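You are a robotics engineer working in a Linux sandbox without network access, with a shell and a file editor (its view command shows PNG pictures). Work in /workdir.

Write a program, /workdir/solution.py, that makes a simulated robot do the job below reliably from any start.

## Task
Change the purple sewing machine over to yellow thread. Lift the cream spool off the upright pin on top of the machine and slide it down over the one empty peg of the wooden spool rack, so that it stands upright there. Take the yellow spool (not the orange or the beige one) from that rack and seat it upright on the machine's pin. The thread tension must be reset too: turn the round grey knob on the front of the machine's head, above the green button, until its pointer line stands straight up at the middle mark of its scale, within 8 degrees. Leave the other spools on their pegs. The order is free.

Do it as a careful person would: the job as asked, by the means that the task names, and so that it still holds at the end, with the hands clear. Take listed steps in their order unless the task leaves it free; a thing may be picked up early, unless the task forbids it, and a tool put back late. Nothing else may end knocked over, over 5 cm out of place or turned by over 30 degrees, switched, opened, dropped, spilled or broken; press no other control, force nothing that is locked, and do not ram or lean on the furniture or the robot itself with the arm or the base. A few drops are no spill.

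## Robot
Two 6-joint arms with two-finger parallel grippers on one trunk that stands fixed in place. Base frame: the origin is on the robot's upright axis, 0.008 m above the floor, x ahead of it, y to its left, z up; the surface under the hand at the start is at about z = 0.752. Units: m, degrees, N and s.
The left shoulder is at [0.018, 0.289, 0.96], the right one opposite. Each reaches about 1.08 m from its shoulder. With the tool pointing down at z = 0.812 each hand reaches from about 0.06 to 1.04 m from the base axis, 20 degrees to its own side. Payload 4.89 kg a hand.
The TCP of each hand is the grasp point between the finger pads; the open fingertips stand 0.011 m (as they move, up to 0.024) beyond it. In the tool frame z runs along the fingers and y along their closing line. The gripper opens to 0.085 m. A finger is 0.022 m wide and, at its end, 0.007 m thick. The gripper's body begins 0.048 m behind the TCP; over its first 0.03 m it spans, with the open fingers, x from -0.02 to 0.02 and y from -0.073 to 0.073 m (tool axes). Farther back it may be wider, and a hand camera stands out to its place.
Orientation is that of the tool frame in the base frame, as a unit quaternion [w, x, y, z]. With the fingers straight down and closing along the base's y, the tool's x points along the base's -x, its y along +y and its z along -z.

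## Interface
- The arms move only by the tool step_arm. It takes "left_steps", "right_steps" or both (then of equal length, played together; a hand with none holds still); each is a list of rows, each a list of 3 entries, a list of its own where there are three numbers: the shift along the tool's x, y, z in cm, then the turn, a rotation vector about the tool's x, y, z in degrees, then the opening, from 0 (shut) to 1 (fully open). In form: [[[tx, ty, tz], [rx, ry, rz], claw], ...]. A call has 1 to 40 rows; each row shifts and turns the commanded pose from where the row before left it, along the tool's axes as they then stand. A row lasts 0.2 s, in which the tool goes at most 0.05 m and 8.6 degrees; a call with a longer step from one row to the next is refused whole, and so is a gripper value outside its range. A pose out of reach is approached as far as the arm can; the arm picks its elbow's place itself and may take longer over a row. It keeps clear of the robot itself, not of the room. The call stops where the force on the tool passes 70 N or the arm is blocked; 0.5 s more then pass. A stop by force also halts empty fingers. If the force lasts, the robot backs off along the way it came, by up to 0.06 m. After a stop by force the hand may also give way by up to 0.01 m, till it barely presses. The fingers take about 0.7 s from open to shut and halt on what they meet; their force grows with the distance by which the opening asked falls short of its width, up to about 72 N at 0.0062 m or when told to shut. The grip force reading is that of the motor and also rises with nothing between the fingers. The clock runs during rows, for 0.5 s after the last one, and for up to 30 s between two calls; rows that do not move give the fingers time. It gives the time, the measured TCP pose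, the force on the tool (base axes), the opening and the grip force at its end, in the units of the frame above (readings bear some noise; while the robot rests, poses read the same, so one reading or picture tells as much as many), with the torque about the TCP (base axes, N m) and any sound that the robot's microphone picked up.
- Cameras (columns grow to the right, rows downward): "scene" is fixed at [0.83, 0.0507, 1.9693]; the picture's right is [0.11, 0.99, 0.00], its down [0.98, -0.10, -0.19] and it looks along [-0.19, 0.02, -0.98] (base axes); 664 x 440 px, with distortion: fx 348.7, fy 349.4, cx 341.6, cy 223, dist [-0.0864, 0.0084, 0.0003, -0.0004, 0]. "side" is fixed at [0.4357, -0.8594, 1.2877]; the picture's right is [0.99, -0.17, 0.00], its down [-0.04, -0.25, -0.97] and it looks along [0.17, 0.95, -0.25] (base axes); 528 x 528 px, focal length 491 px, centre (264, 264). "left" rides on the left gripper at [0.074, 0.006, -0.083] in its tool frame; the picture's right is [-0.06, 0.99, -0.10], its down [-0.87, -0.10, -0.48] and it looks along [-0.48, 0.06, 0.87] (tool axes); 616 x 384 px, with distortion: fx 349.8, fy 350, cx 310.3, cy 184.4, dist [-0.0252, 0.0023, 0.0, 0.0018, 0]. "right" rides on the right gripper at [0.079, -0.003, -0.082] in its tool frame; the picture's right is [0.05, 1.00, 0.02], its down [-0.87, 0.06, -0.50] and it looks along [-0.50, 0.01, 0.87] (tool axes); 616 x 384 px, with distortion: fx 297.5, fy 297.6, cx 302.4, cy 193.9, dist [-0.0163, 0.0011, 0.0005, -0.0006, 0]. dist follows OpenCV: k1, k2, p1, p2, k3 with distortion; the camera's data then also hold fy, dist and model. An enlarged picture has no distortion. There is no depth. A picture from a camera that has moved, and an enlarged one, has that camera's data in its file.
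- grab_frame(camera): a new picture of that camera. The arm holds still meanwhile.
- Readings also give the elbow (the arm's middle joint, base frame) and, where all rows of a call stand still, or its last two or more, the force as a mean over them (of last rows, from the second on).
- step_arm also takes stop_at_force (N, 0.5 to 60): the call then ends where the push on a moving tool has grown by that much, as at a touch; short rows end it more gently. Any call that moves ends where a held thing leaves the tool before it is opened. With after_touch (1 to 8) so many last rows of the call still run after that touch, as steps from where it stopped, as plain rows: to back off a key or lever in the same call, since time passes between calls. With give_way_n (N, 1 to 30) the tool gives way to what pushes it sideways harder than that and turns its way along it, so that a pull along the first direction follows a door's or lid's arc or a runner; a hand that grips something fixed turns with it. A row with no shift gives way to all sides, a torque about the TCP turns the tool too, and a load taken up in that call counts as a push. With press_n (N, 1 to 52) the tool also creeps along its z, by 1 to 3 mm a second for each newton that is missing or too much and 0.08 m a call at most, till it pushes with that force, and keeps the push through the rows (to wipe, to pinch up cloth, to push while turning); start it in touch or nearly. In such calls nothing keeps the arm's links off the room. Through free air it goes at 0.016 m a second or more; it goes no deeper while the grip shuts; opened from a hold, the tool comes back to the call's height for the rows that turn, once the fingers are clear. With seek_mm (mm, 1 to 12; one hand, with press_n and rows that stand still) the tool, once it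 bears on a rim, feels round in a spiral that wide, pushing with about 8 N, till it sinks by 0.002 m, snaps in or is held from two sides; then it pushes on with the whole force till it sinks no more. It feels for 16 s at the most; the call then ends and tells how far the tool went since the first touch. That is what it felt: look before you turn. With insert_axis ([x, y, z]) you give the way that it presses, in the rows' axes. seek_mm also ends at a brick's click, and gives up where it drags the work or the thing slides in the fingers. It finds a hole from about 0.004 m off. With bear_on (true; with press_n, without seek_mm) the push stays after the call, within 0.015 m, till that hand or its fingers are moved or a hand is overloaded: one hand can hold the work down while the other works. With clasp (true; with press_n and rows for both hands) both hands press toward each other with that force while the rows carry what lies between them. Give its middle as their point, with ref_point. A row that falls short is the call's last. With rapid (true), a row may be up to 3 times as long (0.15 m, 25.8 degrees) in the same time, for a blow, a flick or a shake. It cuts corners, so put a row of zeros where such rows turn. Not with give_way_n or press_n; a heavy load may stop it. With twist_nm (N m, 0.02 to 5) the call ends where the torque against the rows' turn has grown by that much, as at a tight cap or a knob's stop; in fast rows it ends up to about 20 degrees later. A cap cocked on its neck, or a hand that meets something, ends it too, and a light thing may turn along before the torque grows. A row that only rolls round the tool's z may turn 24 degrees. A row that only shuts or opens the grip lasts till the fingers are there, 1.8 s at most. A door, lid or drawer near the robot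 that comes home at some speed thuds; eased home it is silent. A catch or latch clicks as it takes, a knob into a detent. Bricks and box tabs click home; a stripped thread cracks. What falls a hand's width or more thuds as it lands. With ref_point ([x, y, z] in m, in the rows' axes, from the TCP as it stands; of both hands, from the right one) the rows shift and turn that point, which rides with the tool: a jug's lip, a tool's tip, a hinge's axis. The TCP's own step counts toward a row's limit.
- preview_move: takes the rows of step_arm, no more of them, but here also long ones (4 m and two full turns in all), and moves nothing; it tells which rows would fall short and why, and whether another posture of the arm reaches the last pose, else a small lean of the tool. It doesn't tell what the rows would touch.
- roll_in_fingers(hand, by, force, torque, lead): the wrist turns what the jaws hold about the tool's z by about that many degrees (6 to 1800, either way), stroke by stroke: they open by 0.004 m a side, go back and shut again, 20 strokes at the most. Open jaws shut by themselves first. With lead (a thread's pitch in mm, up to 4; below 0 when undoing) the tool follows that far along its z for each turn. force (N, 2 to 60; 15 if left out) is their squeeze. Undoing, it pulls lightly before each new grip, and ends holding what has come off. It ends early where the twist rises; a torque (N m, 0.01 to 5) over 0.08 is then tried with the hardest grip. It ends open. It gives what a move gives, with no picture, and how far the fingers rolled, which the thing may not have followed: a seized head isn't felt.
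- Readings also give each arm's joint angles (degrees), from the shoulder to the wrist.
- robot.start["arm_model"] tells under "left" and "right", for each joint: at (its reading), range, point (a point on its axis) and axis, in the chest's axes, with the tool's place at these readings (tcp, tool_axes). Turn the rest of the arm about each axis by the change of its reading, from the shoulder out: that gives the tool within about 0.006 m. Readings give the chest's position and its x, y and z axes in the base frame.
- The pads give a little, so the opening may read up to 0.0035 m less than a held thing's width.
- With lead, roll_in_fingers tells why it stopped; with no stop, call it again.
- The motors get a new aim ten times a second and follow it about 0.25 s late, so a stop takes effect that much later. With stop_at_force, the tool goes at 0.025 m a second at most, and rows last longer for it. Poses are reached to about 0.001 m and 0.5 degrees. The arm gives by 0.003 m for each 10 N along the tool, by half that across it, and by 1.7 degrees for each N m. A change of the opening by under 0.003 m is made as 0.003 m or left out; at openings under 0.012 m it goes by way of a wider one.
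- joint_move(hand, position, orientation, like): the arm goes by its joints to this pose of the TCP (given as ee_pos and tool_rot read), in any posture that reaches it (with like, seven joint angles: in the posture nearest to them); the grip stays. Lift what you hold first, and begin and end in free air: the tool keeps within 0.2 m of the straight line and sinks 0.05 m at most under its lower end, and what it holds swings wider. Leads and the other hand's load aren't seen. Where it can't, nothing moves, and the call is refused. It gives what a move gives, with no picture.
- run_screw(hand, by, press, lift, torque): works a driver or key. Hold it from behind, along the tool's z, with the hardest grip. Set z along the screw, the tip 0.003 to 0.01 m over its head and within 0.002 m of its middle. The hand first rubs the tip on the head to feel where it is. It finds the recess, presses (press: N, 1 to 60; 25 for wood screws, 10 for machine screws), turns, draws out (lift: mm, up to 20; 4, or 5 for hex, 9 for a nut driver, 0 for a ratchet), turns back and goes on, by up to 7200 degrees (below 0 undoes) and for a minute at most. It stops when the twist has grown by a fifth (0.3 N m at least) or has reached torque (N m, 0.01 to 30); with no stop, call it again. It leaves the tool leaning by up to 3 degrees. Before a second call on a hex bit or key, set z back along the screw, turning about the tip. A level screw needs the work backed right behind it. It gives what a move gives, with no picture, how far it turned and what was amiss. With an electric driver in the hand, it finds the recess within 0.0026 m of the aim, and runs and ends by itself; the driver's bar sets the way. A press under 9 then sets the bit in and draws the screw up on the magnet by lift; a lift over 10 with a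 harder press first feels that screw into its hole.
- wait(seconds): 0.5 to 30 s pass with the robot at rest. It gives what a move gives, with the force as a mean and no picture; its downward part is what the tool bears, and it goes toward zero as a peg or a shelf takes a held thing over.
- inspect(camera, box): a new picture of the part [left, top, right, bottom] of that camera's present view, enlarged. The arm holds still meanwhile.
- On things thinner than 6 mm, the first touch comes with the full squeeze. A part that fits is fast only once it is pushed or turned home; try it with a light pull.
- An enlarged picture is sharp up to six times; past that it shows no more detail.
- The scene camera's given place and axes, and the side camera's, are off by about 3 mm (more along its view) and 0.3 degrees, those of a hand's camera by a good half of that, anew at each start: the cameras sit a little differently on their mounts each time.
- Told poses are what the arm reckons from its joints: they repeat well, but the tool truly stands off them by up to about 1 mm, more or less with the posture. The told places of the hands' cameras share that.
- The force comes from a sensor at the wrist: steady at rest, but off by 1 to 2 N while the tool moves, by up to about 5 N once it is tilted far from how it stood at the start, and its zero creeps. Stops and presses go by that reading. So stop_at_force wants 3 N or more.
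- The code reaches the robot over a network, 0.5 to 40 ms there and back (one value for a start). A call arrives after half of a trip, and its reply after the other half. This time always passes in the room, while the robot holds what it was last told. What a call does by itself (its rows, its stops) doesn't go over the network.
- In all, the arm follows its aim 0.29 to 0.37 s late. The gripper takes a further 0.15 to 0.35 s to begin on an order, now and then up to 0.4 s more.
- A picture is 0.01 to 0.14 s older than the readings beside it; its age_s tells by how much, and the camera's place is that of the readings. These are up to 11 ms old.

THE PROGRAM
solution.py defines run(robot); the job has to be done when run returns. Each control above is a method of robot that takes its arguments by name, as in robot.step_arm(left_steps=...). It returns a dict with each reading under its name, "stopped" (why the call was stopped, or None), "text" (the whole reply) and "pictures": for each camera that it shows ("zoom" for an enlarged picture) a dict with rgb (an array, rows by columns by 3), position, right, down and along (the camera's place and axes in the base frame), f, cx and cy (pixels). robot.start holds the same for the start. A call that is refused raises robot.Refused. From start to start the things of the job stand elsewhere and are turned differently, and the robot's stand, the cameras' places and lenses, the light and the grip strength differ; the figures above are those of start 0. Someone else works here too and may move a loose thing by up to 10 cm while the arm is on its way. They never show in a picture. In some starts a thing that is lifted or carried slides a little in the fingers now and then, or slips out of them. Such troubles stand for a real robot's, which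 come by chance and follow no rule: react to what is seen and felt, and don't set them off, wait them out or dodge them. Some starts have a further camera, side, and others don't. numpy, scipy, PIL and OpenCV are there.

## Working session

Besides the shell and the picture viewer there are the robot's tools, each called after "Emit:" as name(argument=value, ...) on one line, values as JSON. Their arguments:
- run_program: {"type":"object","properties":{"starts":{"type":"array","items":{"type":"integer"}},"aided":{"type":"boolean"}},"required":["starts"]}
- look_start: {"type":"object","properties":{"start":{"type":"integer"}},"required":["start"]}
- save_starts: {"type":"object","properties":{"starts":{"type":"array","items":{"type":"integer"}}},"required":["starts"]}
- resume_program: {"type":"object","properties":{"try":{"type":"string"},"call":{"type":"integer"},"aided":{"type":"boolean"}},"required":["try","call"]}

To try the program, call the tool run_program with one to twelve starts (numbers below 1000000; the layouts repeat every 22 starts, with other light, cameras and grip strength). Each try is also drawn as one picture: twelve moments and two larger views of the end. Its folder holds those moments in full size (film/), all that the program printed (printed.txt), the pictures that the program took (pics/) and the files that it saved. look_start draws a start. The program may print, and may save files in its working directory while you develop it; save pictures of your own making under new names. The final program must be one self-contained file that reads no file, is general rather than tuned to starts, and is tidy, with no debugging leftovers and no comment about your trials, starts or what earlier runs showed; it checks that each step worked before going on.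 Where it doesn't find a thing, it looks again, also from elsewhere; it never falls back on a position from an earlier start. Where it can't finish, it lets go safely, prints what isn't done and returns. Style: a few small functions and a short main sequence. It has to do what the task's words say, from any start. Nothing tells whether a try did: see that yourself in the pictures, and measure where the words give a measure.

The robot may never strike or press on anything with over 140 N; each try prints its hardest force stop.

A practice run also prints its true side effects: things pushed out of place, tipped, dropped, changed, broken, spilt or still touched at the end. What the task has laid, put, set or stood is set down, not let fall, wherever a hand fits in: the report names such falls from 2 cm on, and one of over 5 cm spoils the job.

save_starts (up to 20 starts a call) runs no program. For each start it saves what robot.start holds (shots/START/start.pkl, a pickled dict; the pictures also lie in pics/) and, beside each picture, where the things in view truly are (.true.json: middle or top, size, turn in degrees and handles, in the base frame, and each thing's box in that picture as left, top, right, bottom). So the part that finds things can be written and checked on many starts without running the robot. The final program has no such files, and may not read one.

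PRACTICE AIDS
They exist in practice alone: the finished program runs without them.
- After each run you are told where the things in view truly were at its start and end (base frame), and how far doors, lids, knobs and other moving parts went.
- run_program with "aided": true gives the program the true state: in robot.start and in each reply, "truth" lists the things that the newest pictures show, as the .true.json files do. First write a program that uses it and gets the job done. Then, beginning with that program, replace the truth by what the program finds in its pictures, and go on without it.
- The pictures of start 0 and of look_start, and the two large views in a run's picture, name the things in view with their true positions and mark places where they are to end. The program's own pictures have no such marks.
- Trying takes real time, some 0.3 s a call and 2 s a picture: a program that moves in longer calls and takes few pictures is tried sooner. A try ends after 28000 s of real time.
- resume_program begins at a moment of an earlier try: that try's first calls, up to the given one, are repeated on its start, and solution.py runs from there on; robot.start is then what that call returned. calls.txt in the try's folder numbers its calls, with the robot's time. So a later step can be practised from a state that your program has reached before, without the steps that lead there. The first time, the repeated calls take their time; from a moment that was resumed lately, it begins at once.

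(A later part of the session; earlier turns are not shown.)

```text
truly, at the end (base frame, m): cream thread spool middle [0.417, -0.038, 0.797], turned -160.0 degrees; free rack peg top [0.417, -0.039, 0.77], turned -97.0 degrees; yellow thread spool middle [0.874, -0.086, 1.031], turned 31.0 degrees; spool pin top [0.874, -0.085, 1.004], turned -92.0 degrees; tension dial middle [0.823, 0.124, 0.946], turned to -1.4 degrees (shut -40.0, open 40.0); thread take-up middle [0.823, 0.1, 0.939], slid to -0.0 (shut -0.002, open 0.036); start-stop button middle [0.831, 0.129, 0.878], slid to -0.0 (shut 0.0, open 0.003); needle button middle [0.825, 0.034, 0.958], slid to -0.0 (shut 0.0, open 0.003); needle bar middle [0.869, 0.13, 0.821], slid to -0.0 (shut -0.001, open 0.033); speed control middle [0.816, -0.043, 0.958], slid to 0.0 (shut -0.032, open 0.032); ruler foot middle [0.883, 0.13, 0.816], slid to -0.0 (shut 0.0, open 0.011); presser foot lever middle [0.915, 0.175, 0.878], turned to -0.0 degrees (shut 0.0, open 50.0); floral quilt middle [0.862, 0.173, 0.76], its own corners [[0.625, 0.497, 0.761], [0.538, -0.064, 0.761], [1.099, -0.152, 0.761], [1.186, 0.41, 0.761]], 100% lying open; curl template middle [0.884, 0.125, 0.765], turned 32.0 degrees; teal thread spool middle [0.483, -0.047, 0.827], turned 162.0 degrees; orange thread spool middle [0.447, -0.335, 0.827], turned -13.0 degrees
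truly, parts that move: tension dial turns from -40 (shut) to 40 (open) degrees: -38 at the start, -38 to -1.4 on the way, -1.4 at the end; bobbin winder lever turns from 0 (shut) to 35 (open) degrees: 0 at the start, 0 to 0 on the way, 0 at the end; winder spindle turns from 0 (shut) to 360 (open) degrees: 0 at the start, 0 to 0 on the way, 0 at the end; speed control slides from -32 (shut) to 32 (open) mm: 0 at the start, 0 to 0 on the way, 0 at the end; needle button slides from 0 (shut) to 3 (open) mm: -0 at the start, -0 to -0 on the way, -0 at the end; thread take-up slides from -2 (shut) to 36 (open) mm: -0 at the start, -0 to -0 on the way, -0 at the end; reset button slides from 0 (shut) to 3 (open) mm: -0 at the start, -0 to -0 on the way, -0 at the end; start-stop button slides from 0 (shut) to 3 (open) mm: -0 at the start, -0 to -0 on the way, -0 at the end
anged by as much as was asked; the commanded pose now lies on the row's line, as far along as the tool got []
REL down yellow thread spool fwd 0.0 lat -0.7 up -7.9 tilt 0 gap 0.03 t 64.9 peg [0.417, -0.039, 0.77] -97.0 stopped in row 18 (right hand): the force on the tool changed by as much as was asked; the commanded pose now lies on the row's line, as far along as the tool got
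line err [0.  0.1 0. ] 0.47 t 66.6 [ 0.8738 -0.0852  1.0389] F [-1.9, 5.3, -1.0] T [-0.42, -0.29, -0.57] gap 0.0533 0.1 q [13.7, 39.1, 0.0, 76.8, 165.6, 90.2, 0.4] None []
line err [ 0.164  -0.7515 -0.1673] 0.27 t 67.7 [ 0.8293 -0.0968  1.0773] F [-1.9, 5.5, -1.1] T [-0.45, -0.31, -0.62] gap 0.0533 0.1 q [13.5, 31.1, 0.0, 84.1, 165.0, 90.0, -0.3] None []
line err [-0.024   0.2323 -0.2115] 0.22 t 69.3 [ 0.7995 -0.1038  1.2028] F [-2.0, 5.4, -1.5] T [-0.41, -0.37, -0.6] gap 0.0533 0.1 q [13.6, 21.9, 0.0, 78.7, 150.5, 90.0, -0.3] None []
line err [-0.4  0.8 -1.8] 0.58 t 73.4 [ 0.4496 -0.4492  1.1482] F [-0.3, 2.1, -0.4] T [-0.26, -0.06, -0.1] gap 0.0533 0.1 q [-31.6, -29.7, 0.0, 117.3, 104.9, 79.1, -29.8] None []
joint t 77.9 [0.7029 0.1277 1.1458] F [-0.6, -0.1, 2.5] T [0.1, 0.39, 0.01] gap 0.0529 0.0 q [19.5, 13.9, 0.0, 95.0, 19.1, -107.7, 89.9] None []
line err [-0.527  -0.1992  0.    ] 0.35 t 80.0 [0.7625 0.1256 0.946 ] F [-0.4, -0.5, 2.0] T [0.09, 0.34, 0.06] gap 0.0466 0.1 q [17.7, 34.1, 0.0, 98.6, 42.5, -106.2, 109.3] None []
line err [-0.3072  0.1202 -0.3   ] 0.31 t 83.1 [0.8067 0.1246 0.9457] F [-0.9, -0.4, 2.4] T [0.06, 0.38, 0.05] gap 0.0466 0.1 q [16.5, 38.2, 0.0, 91.1, 39.3, -104.9, 108.8] None []
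line err [-1.8  0.1 -0.2] 0.19 t 84.9 [0.8049 0.1247 0.9455] F [-6.5, 0.6, 3.5] T [0.12, 0.3, 0.01] gap 0.0326 38.8 q [16.5, 38.0, 0.0, 91.4, 39.3, -105.0, 108.8] None []
line err [-0.8 -0.1  0.4] 0.52 t 87.2 [0.8041 0.1246 0.9459] F [-6.1, 1.0, 4.1] T [-0.2, 1.41, 0.13] gap 0.0326 36.8 q [16.5, 38.0, 0.0, 91.6, 39.6, -105.0, 71.5] None []
[-0.1151, -0.3039, 1.33]
left joints allow a turn about the tool's z of: [240.0, -100.0]
chest position: [-0.0003, -0.0001, 0.96]
chest axes: [[1.0, 0.0, 0.0002], [0.0, 1.0, 0.0], [-0.0002, 0.0, 1.0]]
line err [-0.2  0.  -0.1] 0.10 t 89.7 [0.8039 0.1246 0.9458] F [-0.4, 0.2, 2.3] T [0.1, 0.38, -0.03] gap 0.0466 0.0 q [16.5, 37.9, 0.0, 91.8, 39.9, -104.9, 71.4] None []
line err [2.855  0.2013 0.    ] 0.10 t 91.0 [0.7259 0.1272 0.946 ] F [-0.6, -0.2, 2.3] T [0.12, 0.36, 0.02] gap 0.0466 0.0 q [18.8, 30.9, 0.0, 104.6, 45.7, -107.2, 71.4] None []

start 7: the program ran to its end; ended at 91 s after 56 calls; force stops 0; side effects: none; picture: runs/005_start7/film.png
truly, at the start (base frame, m): cream thread spool middle [0.964, 0.088, 1.038], turned -86.0 degrees; free rack peg top [0.487, 0.39, 0.776], turned -95.0 degrees; yellow thread spool middle [0.525, 0.037, 0.834], turned 33.0 degrees; spool pin top [0.964, 0.088, 1.011], turned -86.0 degrees; tension dial middle [0.892, 0.29, 0.953], turned to -38.0 degrees (shut -40.0, open 40.0); teal thread spool middle [0.555, 0.384, 0.834], turned 164.0 degrees; blue thread spool middle [0.55, 0.326, 0.834], turned -159.0 degrees; purple thread spool middle [0.545, 0.268, 0.834], turned -122.0 degrees
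truly, at the end (base frame, m): cream thread spool middle [0.491, 0.391, 0.804], turned -162.0 degrees; free rack peg top [0.491, 0.391, 0.776], turned -96.0 degrees; yellow thread spool middle [0.963, 0.088, 1.038], turned -26.0 degrees; spool pin top [0.964, 0.088, 1.011], turned -86.0 degrees; tension dial middle [0.892, 0.29, 0.953], turned to -0.8 degrees (shut -40.0, open 40.0); thread take-up middle [0.895, 0.266, 0.946], slid to -0.0 (shut -0.002, open 0.036); start-stop button middle [0.899, 0.296, 0.885], slid to -0.0 (shut 0.0, open 0.003); needle button middle [0.903, 0.201, 0.965], slid to -0.0 (shut 0.0, open 0.003); needle bar middle [0.937, 0.301, 0.828], slid to -0.0 (shut -0.001, open 0.033); speed control middle [0.902, 0.123, 0.965], slid to 0.0 (shut -0.032, open 0.032); ruler foot middle [0.951, 0.302, 0.823], slid to -0.0 (shut 0.0, open 0.011); presser foot lever middle [0.979, 0.351, 0.885], turned to -0.0 degrees (shut 0.0, open 50.0); floral quilt middle [0.926, 0.343, 0.767], its own corners [[0.657, 0.641, 0.768], [0.628, 0.074, 0.768], [1.195, 0.044, 0.768], [1.224, 0.612, 0.768]], 100% lying open; curl template middle [0.953, 0.298, 0.772], turned 38.0 degrees; blue thread spool middle [0.553, 0.326, 0.834], turned -160.0 degrees; purple thread spool middle [0.547, 0.268, 0.834], turned -123.0 degrees
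truly, parts that move: tension dial turns from -40 (shut) to 40 (open) degrees: -38 at the start, -38 to -0.8 on the way, -0.8 at the end; speed control slides from -32 (shut) to 32 (open) mm: 0 at the start, 0 to 0 on the way, 0 at the end; needle button slides from 0 (shut) to 3 (open) mm: -0 at the start, -0 to -0 on the way, -0 at the end; winder spindle turns from 0 (shut) to 360 (open) degrees: 0 at the start, 0 to 0 on the way, 0 at the end; bobbin winder lever turns from 0 (shut) to 35 (open) degrees: 0 at the start, 0 to 0 on the way, 0 at the end; reset button slides from 0 (shut) to 3 (open) mm: -0 at the start, -0 to -0 on the way, -0 at the end; start-stop button slides from 0 (shut) to 3 (open) mm: -0 at the start, -0 to -0 on the way, -0 at the end; needle light button slides from 0 (shut) to 3 (open) mm: -0 at the start, -0 to -0 on the way, -0 at the end
n the tool changed by as much as was asked; the commanded pose now lies on the row's line, as far along as the tool got []
REL down yellow thread spool fwd -1.1 lat -0.1 up -8.5 tilt 1 gap 0.0315 t 64.4 peg [0.491, 0.391, 0.776] -96.0 stopped in row 18 (right hand): the force on the tool changed by as much as was asked; the commanded pose now lies on the row's line, as far along as the tool got
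line err [0.  0.1 0. ] 0.00 t 66.1 [0.964  0.0886 1.0465] F [-1.9, 2.8, -1.3] T [-0.23, -0.31, -0.3] gap 0.0527 0.1 q [21.9, 65.5, 0.0, 26.3, 142.0, 90.0, -0.1] None []
line err [ 0.3057 -0.157  -1.0673] 0.57 t 67.2 [0.9217 0.0712 1.084 ] F [-1.3, 2.4, -2.3] T [-0.13, -0.37, -0.25] gap 0.0527 0.1 q [21.8, 53.9, 0.0, 43.0, 147.0, 89.6, -0.6] None []
line err [-0.1962 -0.0047  0.9885] 0.23 t 68.8 [0.8931 0.0597 1.2107] F [-2.2, 2.6, -2.2] T [-0.17, -0.43, -0.31] gap 0.0527 0.1 q [21.9, 47.4, 0.0, 36.3, 133.7, 90.1, -0.1] None []
line err [-1.5  0.9 -1.9] 0.27 t 74.3 [ 0.4485 -0.4491  1.1481] F [0.7, 0.7, -0.5] T [-0.11, 0.07, -0.01] gap 0.0527 0.0 q [-31.4, -29.8, 0.0, 117.4, 104.9, 79.7, -29.6] None []
joint t 78.6 [0.7724 0.2817 1.1532] F [-2.7, 1.1, 1.1] T [-0.04, 0.2, -0.14] gap 0.0532 0.0 q [2.6, 14.2, 0.0, 93.4, 17.5, -96.7, 90.1] None []
line err [ 0.2535  0.3897 -0.3   ] 0.15 t 80.7 [0.8324 0.2862 0.9527] F [-2.9, 1.5, 0.5] T [-0.05, 0.13, -0.2] gap 0.0473 0.1 q [1.8, 34.4, 0.0, 96.8, 41.4, -95.8, 109.0] None []
line err [ 0.3609 -0.0827 -0.6   ] 0.15 t 83.5 [0.8764 0.2888 0.9524] F [-3.5, 1.3, -0.5] T [-0.05, -0.02, -0.2] gap 0.0473 0.1 q [1.4, 38.9, 0.0, 88.6, 37.7, -95.3, 109.0] None []
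line err [0.1 0.  0.1] 0.09 t 85.6 [0.8765 0.2888 0.9525] F [-1.4, 1.2, -1.0] T [-0.1, 0.43, -0.37] gap 0.0348 55.6 q [1.4, 39.0, 0.0, 88.6, 37.9, -95.4, 108.9] None []
line err [0.4 0.  0.3] 0.24 t 87.9 [0.8769 0.2888 0.9528] F [-5.9, 2.0, 2.7] T [0.02, -1.22, -0.62] gap 0.0348 56.6 q [1.4, 39.0, 0.0, 88.5, 37.7, -95.3, 71.2] None []
_elbow: [-0.117, -0.3041, 1.3289]
left joints allow a turn about the tool's z of: [240.0, -100.0]
chest position: [-0.0001, 0.0, 0.9599]
chest axes: [[1.0, 0.0, 0.0], [0.0, 1.0, 0.0], [0.0, 0.0, 1.0]]
line err [-0.1  1.  -0.6] 0.16 t 90.2 [0.8768 0.2898 0.9522] F [-3.5, 4.3, 0.2] T [-0.1, 0.14, -0.25] gap 0.0465 0.0 q [1.3, 39.0, 0.0, 88.5, 37.7, -95.4, 71.3] None []
line err [-1.1441 -0.5171  0.8   ] 0.50 t 91.4 [0.7911 0.2825 0.9538] F [-2.1, 1.5, 0.1] T [-0.04, 0.06, -0.21] gap 0.0465 0.0 q [2.4, 30.3, 0.0, 103.8, 44.0, -96.4, 70.9] None []

start 8: the program ran to its end; ended at 83 s after 56 calls; force stops 4, the hardest at 110 N; side effects: none; picture: runs/005_start8/film.png
truly, at the start (base frame, m): cream thread spool middle [0.97, -0.134, 1.034], turned -97.0 degrees; free rack peg top [0.471, -0.054, 0.773], turned -90.0 degrees; yellow thread spool middle [0.54, -0.402, 0.83], turned 10.0 degrees; spool pin top [0.97, -0.134, 1.007], turned -97.0 degrees; tension dial middle [0.939, 0.078, 0.949], turned to -38.0 degrees (shut -40.0, open 40.0)
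truly, at the end (base frame, m): cream thread spool middle [0.97, -0.134, 1.034], turned -99.0 degrees; free rack peg top [0.471, -0.054, 0.773], turned -90.0 degrees; yellow thread spool middle [0.97, -0.134, 1.089], turned -62.0 degrees; spool pin top [0.97, -0.134, 1.007], turned -97.0 degrees; tension dial middle [0.939, 0.078, 0.949], turned to -0.6 degrees (shut -40.0, open 40.0); thread take-up middle [0.936, 0.054, 0.942], slid to -0.0 (shut -0.002, open 0.036); start-stop button middle [0.946, 0.082, 0.881], slid to -0.0 (shut 0.0, open 0.003); needle button middle [0.932, -0.011, 0.961], slid to -0.0 (shut 0.0, open 0.003); needle bar middle [0.984, 0.081, 0.824], slid to -0.0 (shut -0.001, open 0.033); speed control middle [0.916, -0.087, 0.961], slid to 0.0 (shut -0.032, open 0.032); ruler foot middle [0.999, 0.079, 0.819], slid to -0.0 (shut 0.0, open 0.011); presser foot lever middle [1.035, 0.121, 0.881], turned to -0.0 degrees (shut 0.0, open 50.0); floral quilt middle [0.982, 0.124, 0.763], its own corners [[0.775, 0.468, 0.764], [0.638, -0.083, 0.764], [1.189, -0.22, 0.764], [1.326, 0.331, 0.764]], 100% lying open; curl template middle [1.0, 0.075, 0.768], turned 27.0 degrees; orange thread spool middle [0.54, -0.344, 0.83], turned -6.0 degrees; green thread spool middle [0.472, -0.402, 0.8], turned 132.0 degrees
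truly, parts that move: tension dial turns from -40 (shut) to 40 (open) degrees: -38 at the start, -38 to -0.6 on the way, -0.6 at the end; speed control slides from -32 (shut) to 32 (open) mm: 0 at the start, 0 to 0 on the way, 0 at the end; needle button slides from 0 (shut) to 3 (open) mm: -0 at the start, -0 to -0 on the way, -0 at the end; winder spindle turns from 0 (shut) to 360 (open) degrees: 0 at the start, 0 to 0 on the way, 0 at the end; bobbin winder lever turns from 0 (shut) to 35 (open) degrees: 0 at the start, 0 to 0 on the way, 0 at the end; reset button slides from 0 (shut) to 3 (open) mm: -0 at the start, -0 to -0 on the way, -0 at the end; start-stop button slides from 0 (shut) to 3 (open) mm: -0 at the start, -0 to -0 on the way, -0 at the end; needle light button slides from 0 (shut) to 3 (open) mm: -0 at the start, -0 to -0 on the way, -0 at the end
force on the tool changed by as much as was asked; the commanded pose now lies on the row's line, as far along as the tool got []
REL down yellow thread spool fwd -1.4 lat 0.7 up -7.1 tilt 0 gap 0.03 t 57.2 peg [0.471, -0.054, 0.773] -90.0 stopped in row 4 (right hand): the force on the tool changed by as much as was asked; the commanded pose now lies on the row's line, as far along as the tool got
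line err [0. 0. 0.] 0.00 t 58.8 [ 0.9715 -0.1344  1.0961] F [-0.5, -0.5, 1.2] T [0.04, 0.08, 0.02] gap 0.0532 0.4 q [9.3, 47.1, 0.0, 53.9, 151.0, 90.0, -0.1] None []
line err [ 0.5425  0.0249 -0.4673] 0.14 t 59.8 [ 0.9267 -0.1419  1.1342] F [0.2, -0.7, 0.1] T [0.06, 0.04, 0.05] gap 0.0532 0.1 q [9.3, 38.8, 0.0, 62.7, 151.6, 90.0, -0.1] None []
line err [-0.3717  0.4166  0.0885] 0.19 t 61.4 [ 0.8961 -0.1465  1.26  ] F [-0.3, -0.6, 0.2] T [0.06, 0.0, 0.03] gap 0.0532 0.1 q [9.4, 32.5, 0.0, 54.5, 136.9, 90.0, -0.1] None []
line err [-0.4  1.1 -0.5] 0.53 t 65.8 [ 0.4496 -0.4489  1.1495] F [0.5, -0.1, 0.9] T [0.03, 0.14, 0.0] gap 0.0532 0.0 q [-31.5, -29.8, 0.0, 117.3, 105.1, 79.4, -29.8] None []
joint t 70.1 [0.8195 0.0921 1.1494] F [-2.7, -0.2, 1.5] T [0.02, 0.17, 0.16] gap 0.0532 0.1 q [17.0, 28.2, 0.0, 74.3, 12.5, -100.1, 89.8] None []
line err [-0.136  -1.0199 -0.6   ] 0.39 t 72.1 [0.8793 0.0842 0.9484] F [-2.2, -0.1, 1.4] T [0.04, 0.16, 0.12] gap 0.0473 0.0 q [16.2, 46.4, 0.0, 75.2, 31.7, -99.5, 109.3] None []
line err [0.6837 0.4747 1.1   ] 0.49 t 75.1 [0.9238 0.0804 0.9501] F [-3.2, -0.6, 0.9] T [0.02, 0.1, 0.22] gap 0.0473 0.0 q [15.3, 51.4, 0.0, 64.9, 26.0, -98.1, 109.0] None []
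line err [ 0.  -0.2 -0.8] 0.19 t 77.1 [0.9238 0.0802 0.9493] F [-2.8, -0.5, 0.3] T [0.0, -0.14, 0.23] gap 0.0348 53.3 q [15.3, 51.5, 0.0, 65.0, 26.2, -98.0, 109.0] None []
line err [ 0.2 -0.2 -0.1] 0.45 t 79.3 [0.924  0.08   0.9492] F [-5.2, -0.6, 1.2] T [-0.16, -0.38, 0.1] gap 0.0348 53.5 q [15.4, 51.6, 0.0, 64.9, 26.4, -98.5, 71.4] None []
ft joints allow a turn about the tool's z of: [240.0, -100.0]
chest position: [0.0001, -0.0, 0.96]
chest axes: [[1.0, 0.0, 0.0], [0.0, 1.0, 0.0], [0.0, 0.0, 1.0]]
stops so far: 4, the hardest at 110 N
line err [ 0.1  1.3 -0.5] 0.10 t 81.3 [0.9241 0.0813 0.9487] F [-1.6, 2.7, -0.2] T [-0.04, 0.06, 0.19] gap 0.0464 0.0 q [15.3, 51.6, 0.0, 65.0, 26.6, -98.6, 71.4] None []
line err [-0.8266 -1.1331  0.1   ] 0.57 t 82.5 [0.8389 0.0889 0.9491] F [-1.8, -0.3, 0.9] T [0.03, 0.09, 0.16] gap 0.0464 0.0 q [16.8, 41.9, 0.0, 83.6, 35.6, -99.9, 70.7] None []

start 9: the program ran to its end; ended at 87 s after 56 calls; force stops 0; side effects: spool cream was dropped, not set down; picture: runs/005_start9/film.png
truly, at the start (base frame, m): cream thread spool middle [0.88, 0.126, 1.042], turned -83.0 degrees; free rack peg top [0.326, 0.389, 0.78], turned -73.0 degrees; yellow thread spool middle [0.495, 0.077, 0.838], turned 128.0 degrees; spool pin top [0.88, 0.126, 1.014], turned -83.0 degrees; tension dial middle [0.798, 0.325, 0.956], turned to -38.0 degrees (shut -40.0, open 40.0); teal thread spool middle [0.39, 0.409, 0.838], turned -174.0 degrees; blue thread spool middle [0.408, 0.354, 0.838], turned -137.0 degrees; purple thread spool middle [0.425, 0.298, 0.838], turned -100.0 degrees; pink thread spool middle [0.443, 0.243, 0.838], turned -63.0 degrees; thread take-up middle [0.802, 0.301, 0.949], slid to -0.0 (shut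 -0.002, open 0.036)
truly, at the end (base frame, m): cream thread spool middle [0.35, 0.363, 0.809], turned -102.0 degrees; free rack peg top [0.326, 0.389, 0.78], turned -73.0 degrees; yellow thread spool middle [0.88, 0.126, 1.042], turned 51.0 degrees; spool pin top [0.88, 0.126, 1.014], turned -83.0 degrees; tension dial middle [0.798, 0.325, 0.956], turned to -0.9 degrees (shut -40.0, open 40.0); thread take-up middle [0.802, 0.301, 0.949], slid to -0.0 (shut -0.002, open 0.036); start-stop button middle [0.805, 0.331, 0.888], slid to -0.0 (shut 0.0, open 0.003); needle button middle [0.813, 0.236, 0.968], slid to -0.0 (shut 0.0, open 0.003); needle bar middle [0.842, 0.338, 0.832], slid to -0.0 (shut -0.001, open 0.033); speed control middle [0.816, 0.159, 0.968], slid to 0.0 (shut -0.032, open 0.032); ruler foot middle [0.857, 0.34, 0.827], slid to -0.0 (shut 0.0, open 0.011); presser foot lever middle [0.881, 0.39, 0.888], turned to -0.0 degrees (shut 0.0, open 50.0); floral quilt middle [0.829, 0.379, 0.771], its own corners [[0.546, 0.664, 0.772], [0.544, 0.096, 0.772], [1.112, 0.095, 0.772], [1.114, 0.663, 0.772]], 100% lying open; curl template middle [0.858, 0.336, 0.775], turned 41.0 degrees; pink thread spool middle [0.443, 0.243, 0.838], turned -63.0 degrees; red thread spool middle [0.46, 0.188, 0.838], turned -26.0 degrees
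truly, parts that move: tension dial turns from -40 (shut) to 40 (open) degrees: -38 at the start, -38 to -0.9 on the way, -0.9 at the end; thread take-up slides from -2 (shut) to 36 (open) mm: -0 at the start, -0 to -0 on the way, -0 at the end; speed control slides from -32 (shut) to 32 (open) mm: 0 at the start, 0 to 0 on the way, 0 at the end; needle button slides from 0 (shut) to 3 (open) mm: -0 at the start, -0 to -0 on the way, -0 at the end; winder spindle turns from 0 (shut) to 360 (open) degrees: 0 at the start, 0 to 0 on the way, 0 at the end; bobbin winder lever turns from 0 (shut) to 35 (open) degrees: 0 at the start, 0 to 0 on the way, 0 at the end; reset button slides from 0 (shut) to 3 (open) mm: -0 at the start, -0 to -0 on the way, -0 at the end; start-stop button slides from 0 (shut) to 3 (open) mm: -0 at the start, -0 to -0 on the way, -0 at the end
l changed by as much as was asked; the commanded pose now lies on the row's line, as far along as the tool got []
REL down yellow thread spool fwd -1.5 lat 1.6 up -7.0 tilt 0 gap 0.0297 t 61.0 peg [0.326, 0.389, 0.78] -73.0 stopped in row 18 (right hand): the force on the tool changed by as much as was asked; the commanded pose now lies on the row's line, as far along as the tool got
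line err [0. 0. 0.] 0.00 t 62.7 [0.8821 0.1252 1.049 ] F [1.4, 0.7, -3.7] T [0.17, -0.24, 0.03] gap 0.0529 0.1 q [25.6, 54.0, 0.0, 48.2, 152.3, 89.6, -0.2] None []
line err [-0.3164 -0.4953 -0.9673] 0.24 t 63.7 [0.8405 0.1045 1.0866] F [1.5, 0.6, -3.7] T [0.15, -0.24, 0.04] gap 0.0529 0.1 q [25.6, 45.0, 0.0, 58.9, 153.6, 89.7, -0.3] None []
line err [-0.2776  0.6698  0.7885] 0.24 t 65.4 [0.8127 0.0917 1.2131] F [1.3, 0.5, -4.5] T [0.21, -0.34, 0.01] gap 0.0529 0.1 q [25.7, 37.5, 0.0, 53.2, 140.5, 89.7, -0.3] None []
line err [ 0.1 -0.5 -1.7] 0.43 t 70.4 [ 0.4501 -0.4505  1.1483] F [1.1, 0.5, -1.6] T [-0.04, 0.07, -0.02] gap 0.0531 0.2 q [-31.6, -29.6, 0.0, 117.3, 105.2, 79.4, -30.1] None []
joint t 74.7 [0.6786 0.3103 1.1559] F [2.6, 0.4, -1.0] T [-0.01, -0.04, -0.14] gap 0.0531 0.0 q [0.6, 1.2, 0.0, 108.0, 19.4, -97.2, 90.1] None []
line err [ 0.164   1.2199 -0.3   ] 0.24 t 76.8 [0.7386 0.319  0.9557] F [2.9, 0.5, -1.1] T [-0.04, -0.06, -0.14] gap 0.0471 0.0 q [-0.4, 24.4, 0.0, 113.6, 47.9, -96.8, 109.0] None []
line err [ 0.0837 -0.4747 -0.1   ] 0.29 t 79.7 [0.7822 0.3226 0.9559] F [2.5, 0.8, -1.1] T [-0.02, -0.05, -0.2] gap 0.0471 0.1 q [-0.8, 28.5, 0.0, 106.4, 44.7, -96.4, 108.9] None []
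line err [-2.   0.3  1.5] 0.50 t 81.7 [0.7802 0.3229 0.9574] F [-4.7, 0.2, 2.6] T [-0.03, 0.02, -0.24] gap 0.0324 31.8 q [-1.0, 28.2, 0.0, 106.9, 45.2, -95.7, 108.9] None []
line err [-0.3 -0.1 -0.4] 0.56 t 84.0 [0.7799 0.3228 0.957 ] F [-1.6, -0.4, 0.3] T [-0.33, 0.45, -0.03] gap 0.0324 31.6 q [-1.0, 28.1, 0.0, 106.7, 44.5, -95.8, 71.5] None []
bow: [-0.115, -0.305, 1.33]
left joints allow a turn about the tool's z of: [240.0, -100.0]
chest position: [-0.0001, -0.0, 0.96]
chest axes: [[1.0, 0.0, 0.0002], [0.0, 1.0, 0.0], [-0.0002, 0.0, 1.0]]
line err [-0.3  0.1  0.1] 0.16 t 86.1 [0.7796 0.3229 0.9571] F [1.6, 1.0, -0.6] T [-0.03, -0.12, -0.23] gap 0.0471 0.8 q [-1.0, 28.1, 0.0, 106.9, 44.7, -95.8, 71.4] None []
line err [ 2.4734 -0.5669 -0.4   ] 0.00 t 87.4 [0.7012 0.3124 0.9556] F [3.1, 1.1, -1.3] T [-0.01, -0.04, -0.2] gap 0.0467 0.1 q [0.4, 20.7, 0.0, 119.3, 49.7, -97.2, 71.4] None []

start 10: the program ran to its end; ended at 85 s after 56 calls; force stops 0; side effects: spool cream on the floor; spool cream was dropped, not set down; picture: runs/005_start10/film.png
truly, at the start (base frame, m): cream thread spool middle [0.874, 0.141, 1.025], turned -84.0 degrees; free rack peg top [0.343, 0.145, 0.764], turned -72.0 degrees; yellow thread spool middle [0.514, -0.166, 0.821], turned 69.0 degrees; spool pin top [0.874, 0.141, 0.998], turned -84.0 degrees; tension dial middle [0.794, 0.34, 0.94], turned to -38.0 degrees (shut -40.0, open 40.0)
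truly, at the end (base frame, m): free rack peg top [0.343, 0.145, 0.764], turned -72.0 degrees; yellow thread spool middle [0.874, 0.141, 1.025], turned 4.0 degrees; spool pin top [0.874, 0.141, 0.998], turned -84.0 degrees; tension dial middle [0.794, 0.34, 0.94], turned to -1.3 degrees (shut -40.0, open 40.0); thread take-up middle [0.797, 0.317, 0.933], slid to -0.0 (shut -0.002, open 0.036); start-stop button middle [0.801, 0.346, 0.872], slid to -0.0 (shut 0.0, open 0.003); needle button middle [0.808, 0.251, 0.952], slid to -0.0 (shut 0.0, open 0.003); needle bar middle [0.838, 0.353, 0.816], slid to -0.0 (shut -0.001, open 0.033); speed control middle [0.81, 0.174, 0.952], slid to 0.0 (shut -0.032, open 0.032); ruler foot middle [0.852, 0.355, 0.811], slid to -0.0 (shut 0.0, open 0.011); presser foot lever middle [0.878, 0.404, 0.872], turned to -0.0 degrees (shut 0.0, open 50.0); floral quilt middle [0.825, 0.394, 0.754], its own corners [[0.545, 0.682, 0.755], [0.538, 0.114, 0.755], [1.106, 0.107, 0.755], [1.113, 0.675, 0.755]], 100% lying open; curl template middle [0.854, 0.351, 0.759], turned 40.0 degrees; teal thread spool middle [0.408, 0.166, 0.821], turned -173.0 degrees; reset button middle [0.833, -0.005, 0.892], slid to -0.0 (shut 0.0, open 0.003); blue thread spool middle [0.426, 0.11, 0.821], turned -136.0 degrees
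truly, parts that move: tension dial turns from -40 (shut) to 40 (open) degrees: -38 at the start, -38 to -1.3 on the way, -1.3 at the end; speed control slides from -32 (shut) to 32 (open) mm: 0 at the start, 0 to 0 on the way, 0 at the end; needle button slides from 0 (shut) to 3 (open) mm: -0 at the start, -0 to -0 on the way, -0 at the end; winder spindle turns from 0 (shut) to 360 (open) degrees: 0 at the start, 0 to 0 on the way, 0 at the end; bobbin winder lever turns from 0 (shut) to 35 (open) degrees: 0 at the start, 0 to 0 on the way, 0 at the end; reset button slides from 0 (shut) to 3 (open) mm: -0 at the start, -0 to -0 on the way, -0 at the end; start-stop button slides from 0 (shut) to 3 (open) mm: -0 at the start, -0 to -0 on the way, -0 at the end; needle light button slides from 0 (shut) to 3 (open) mm: -0 at the start, -0 to -0 on the way, -0 at the end
changed by as much as was asked; the commanded pose now lies on the row's line, as far along as the tool got []
REL down yellow thread spool fwd -3.5 lat 0.0 up -4.6 tilt 3 gap 0.0292 t 57.6 peg [0.343, 0.145, 0.764] -72.0 stopped in row 14 (right hand): the force on the tool changed by as much as was asked; the commanded pose now lies on the row's line, as far along as the tool got
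line err [-0.1  0.  -0.5] 0.10 t 59.8 [0.876  0.1426 1.0461] F [0.6, 1.0, 2.1] T [-0.12, 0.21, -0.15] gap 0.0527 0.0 q [26.8, 55.1, 0.0, 46.1, 150.8, 90.1, -0.3] None []
line err [-0.8658  0.0036  0.9327] 0.30 t 60.8 [0.8342 0.1217 1.0856] F [0.4, 0.7, 0.9] T [-0.02, 0.06, -0.15] gap 0.0527 0.1 q [26.8, 45.7, 0.0, 58.1, 154.1, 89.9, -0.1] None []
line err [0.1894 0.0357 0.1885] 0.29 t 62.4 [0.8071 0.1078 1.2115] F [0.7, 0.8, 1.8] T [-0.08, 0.18, -0.14] gap 0.0527 0.0 q [26.7, 38.2, 0.0, 52.1, 140.1, 89.7, 0.0] None []
line err [-1.1  0.2  0. ] 0.39 t 67.7 [ 0.4489 -0.4498  1.15  ] F [0.0, 0.0, 0.3] T [0.05, 0.03, -0.05] gap 0.0527 0.1 q [-31.6, -29.9, 0.0, 117.2, 104.9, 79.4, -30.0] None []
joint t 71.8 [0.6749 0.3267 1.1396] F [-1.0, 1.7, -3.2] T [0.07, -0.43, -0.33] gap 0.0524 0.0 q [-2.2, 0.7, 0.0, 111.2, 22.1, -94.0, 90.1] None []
line err [-1.367   0.4259 -0.8   ] 0.17 t 73.9 [0.733  0.3338 0.9392] F [-1.6, 1.9, -2.7] T [0.06, -0.35, -0.37] gap 0.0464 0.0 q [-2.8, 25.1, 0.0, 115.9, 50.8, -93.6, 108.9] None []
line err [ 0.1021 -0.4331  0.6   ] 0.32 t 76.9 [0.7782 0.3378 0.9406] F [-1.9, 3.0, -3.0] T [0.05, -0.4, -0.53] gap 0.0464 0.1 q [-3.0, 29.2, 0.0, 108.4, 47.3, -93.4, 108.8] None []
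line err [ 0.4  0.  -0.3] 0.72 t 78.9 [0.7786 0.3378 0.9403] F [2.0, -1.0, -4.2] T [0.17, -1.28, -0.2] gap 0.0347 67.8 q [-3.2, 29.0, 0.0, 108.2, 46.4, -92.9, 108.8] None []
line err [ 0.9  0.  -0.6] 0.70 t 81.2 [0.7795 0.3378 0.9397] F [7.6, -1.5, -4.6] T [-0.36, 1.45, -0.09] gap 0.0347 67.1 q [-2.9, 29.5, 0.0, 108.3, 48.0, -93.8, 71.6] None []
 [-0.1171, -0.3041, 1.3289]
left joints allow a turn about the tool's z of: [240.0, -100.0]
chest position: [0.0002, 0.0, 0.9601]
chest axes: [[1.0, 0.0, -0.0003], [0.0, 1.0, 0.0], [0.0003, 0.0, 1.0]]
line err [0.2 1.6 0.2] 0.28 t 83.2 [0.7797 0.3394 0.9399] F [-1.7, 6.2, -4.1] T [-0.01, -0.46, -0.36] gap 0.0472 0.1 q [-2.9, 29.5, 0.0, 108.2, 47.7, -94.0, 71.7] None []
line err [-1.4116 -1.0568 -0.2   ] 0.67 t 84.5 [0.6932 0.3279 0.9398] F [-1.0, 2.0, -3.3] T [0.08, -0.44, -0.39] gap 0.0472 0.1 q [-1.9, 21.7, 0.0, 122.2, 54.4, -95.0, 71.2] None []

start 11: the program ran to its end; ended at 92 s after 56 calls; force stops 0; side effects: spool yellow was dropped, not set down; picture: runs/005_start11/film.png
truly, at the start (base frame, m): cream thread spool middle [1.003, 0.155, 1.036], turned -85.0 degrees; free rack peg top [0.426, 0.303, 0.774], turned -86.0 degrees; yellow thread spool middle [0.518, -0.039, 0.832], turned -48.0 degrees; spool pin top [1.003, 0.155, 1.008], turned -85.0 degrees; tension dial middle [0.928, 0.356, 0.95], turned to -38.0 degrees (shut -40.0, open 40.0); orange thread spool middle [0.514, 0.019, 0.832], turned -2.0 degrees; green thread spool middle [0.451, -0.044, 0.802], turned 136.0 degrees; teal thread spool middle [0.493, 0.308, 0.832], turned 173.0 degrees; brown thread spool middle [0.446, 0.014, 0.802], turned 99.0 degrees; red thread spool middle [0.51, 0.076, 0.832], turned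 -39.0 degrees; blue thread spool middle [0.498, 0.25, 0.832], turned -150.0 degrees; beige thread spool middle [0.442, 0.071, 0.802], turned 62.0 degrees; pink thread spool middle [0.506, 0.134, 0.832], turned -76.0 degrees
truly, at the end (base frame, m): cream thread spool middle [0.43, 0.305, 0.802], turned -158.0 degrees; free rack peg top [0.429, 0.304, 0.774], turned -86.0 degrees; yellow thread spool middle [0.927, 0.152, 0.783], turned -172.0 degrees; spool pin top [1.003, 0.155, 1.008], turned -85.0 degrees; tension dial middle [0.928, 0.356, 0.95], turned to -1.7 degrees (shut -40.0, open 40.0); thread take-up middle [0.93, 0.332, 0.943], slid to -0.0 (shut -0.002, open 0.036); start-stop button middle [0.935, 0.362, 0.882], slid to -0.0 (shut 0.0, open 0.003); needle button middle [0.94, 0.267, 0.962], slid to -0.0 (shut 0.0, open 0.003); speed control middle [0.94, 0.19, 0.962], slid to 0.0 (shut -0.032, open 0.032); needle bar middle [0.972, 0.368, 0.826], slid to -0.0 (shut -0.001, open 0.033); ruler foot middle [0.986, 0.369, 0.821], slid to -0.0 (shut 0.0, open 0.011); presser foot lever middle [1.013, 0.418, 0.883], turned to -0.0 degrees (shut 0.0, open 50.0); floral quilt middle [0.961, 0.409, 0.765], its own corners [[0.687, 0.703, 0.766], [0.667, 0.136, 0.766], [1.234, 0.116, 0.766], [1.254, 0.683, 0.766]], 100% lying open; curl template middle [0.988, 0.365, 0.769], turned 39.0 degrees; teal thread spool middle [0.497, 0.308, 0.832], turned 173.0 degrees; reset button middle [0.958, 0.01, 0.902], slid to -0.0 (shut 0.0, open 0.003)
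truly, parts that move: tension dial turns from -40 (shut) to 40 (open) degrees: -38 at the start, -38 to -1.7 on the way, -1.7 at the end; speed control slides from -32 (shut) to 32 (open) mm: 0 at the start, 0 to 0 on the way, 0 at the end; needle button slides from 0 (shut) to 3 (open) mm: -0 at the start, -0 to -0 on the way, -0 at the end; winder spindle turns from 0 (shut) to 360 (open) degrees: 0 at the start, 0 to 0 on the way, 0 at the end; bobbin winder lever turns from 0 (shut) to 35 (open) degrees: 0 at the start, 0 to 0 on the way, 0 at the end; reset button slides from 0 (shut) to 3 (open) mm: -0 at the start, -0 to -0 on the way, -0 at the end; start-stop button slides from 0 (shut) to 3 (open) mm: -0 at the start, -0 to -0 on the way, -0 at the end; needle light button slides from 0 (shut) to 3 (open) mm: -0 at the start, -0 to -0 on the way, -0 at the end
[-0.7, 0.0, -0.4] T [0.05, -0.1, -0.04] gap 0.0308 72.4 q [26.4, 72.4, 0.0, 2.6, 125.1, 91.7, 1.1] None []
line err [-72.   -2.5  73.5] 0.42 t 63.7 [0.9319 0.1532 1.1065] F [-0.8, 0.8, 0.1] T [-0.04, -0.07, -0.09] gap 0.0308 73.0 q [26.3, 73.5, 0.0, 1.1, 125.0, 91.5, 1.0] None []
REL down yellow thread spool fwd -0.9 lat 0.2 up -7.5 tilt 1 gap 0.0308 t 63.7 peg [0.429, 0.304, 0.774] -86.0 None
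line err [ 0.   0.  -0.1] 0.00 t 65.6 [0.9319 0.1532 1.1064] F [-0.8, 0.8, 0.3] T [-0.05, -0.08, -0.1] gap 0.0528 0.0 q [26.3, 73.5, 0.0, 1.1, 125.0, 91.5, 1.0] None []
line err [ 0.6986 -0.3835  0.1327] 0.41 t 66.7 [0.8908 0.1337 1.1451] F [0.0, 0.8, -0.7] T [0.02, -0.08, -0.09] gap 0.0528 0.1 q [26.2, 55.2, 0.0, 31.5, 136.6, 90.8, 0.9] None []
line err [-1.0343  0.0444  0.1885] 0.32 t 68.3 [0.8619 0.121  1.271 ] F [-0.1, 0.4, -0.5] T [0.03, -0.1, -0.07] gap 0.0528 0.0 q [26.4, 53.9, 0.0, 15.1, 118.8, 91.3, 1.4] None []
line err [ 0.7  0.1 -2.3] 0.67 t 73.9 [ 0.4507 -0.4499  1.1477] F [0.2, 0.2, 0.2] T [0.01, 0.01, 0.01] gap 0.0528 0.0 q [-31.6, -29.8, 0.0, 117.7, 105.7, 79.2, -30.1] None []
joint t 78.2 [0.8088 0.3455 1.1502] F [4.6, 2.6, 3.8] T [-0.16, 0.68, -0.34] gap 0.0528 0.0 q [-4.2, 17.1, 0.0, 90.2, 17.4, -91.0, 90.1] None []
line err [-0.6415 -0.2217  0.1   ] 0.22 t 80.3 [0.8676 0.3504 0.9501] F [4.5, 2.6, 3.5] T [-0.13, 0.61, -0.34] gap 0.0467 0.1 q [-4.4, 37.0, 0.0, 92.6, 39.8, -90.6, 108.9] None []
line err [-0.4644 -0.2658 -0.7   ] 0.46 t 83.4 [0.9116 0.3543 0.9493] F [4.1, 2.7, 3.5] T [-0.18, 0.62, -0.35] gap 0.0467 0.0 q [-4.5, 41.7, 0.0, 83.6, 34.9, -90.6, 109.2] None []
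line err [-2.5  0.   0.9] 0.54 t 85.5 [0.9091 0.3543 0.9502] F [-4.3, 3.4, 3.3] T [-0.08, -0.01, -0.11] gap 0.0323 41.9 q [-4.3, 41.5, 0.0, 84.1, 35.5, -91.1, 109.0] None []
line err [-0.2  0.3 -1.2] 1.11 t 87.8 [0.9089 0.3546 0.949 ] F [-4.0, 3.9, 3.4] T [-0.58, 0.12, -0.47] gap 0.0319 41.8 q [-4.5, 41.5, 0.0, 84.2, 35.5, -90.5, 72.1] None []
-0.3041, 1.3289]
left joints allow a turn about the tool's z of: [240.0, -100.0]
chest position: [-0.0002, 0.0002, 0.9599]
chest axes: [[1.0, 0.0, 0.0002], [0.0, 1.0, -0.0001], [-0.0002, 0.0001, 1.0]]
line err [-0.2  0.   0. ] 0.16 t 90.7 [0.9087 0.3546 0.949 ] F [4.9, 2.8, 3.3] T [-0.14, 0.61, -0.35] gap 0.0467 0.0 q [-4.5, 41.4, 0.0, 84.3, 35.5, -90.4, 72.2] None []
line err [ 3.0974 -0.4362  0.9   ] 0.86 t 92.0 [0.8315 0.3466 0.9509] F [4.7, 2.5, 3.5] T [-0.13, 0.62, -0.33] gap 0.0467 0.1 q [-4.3, 33.2, 0.0, 99.3, 42.4, -90.6, 71.3] None []
```

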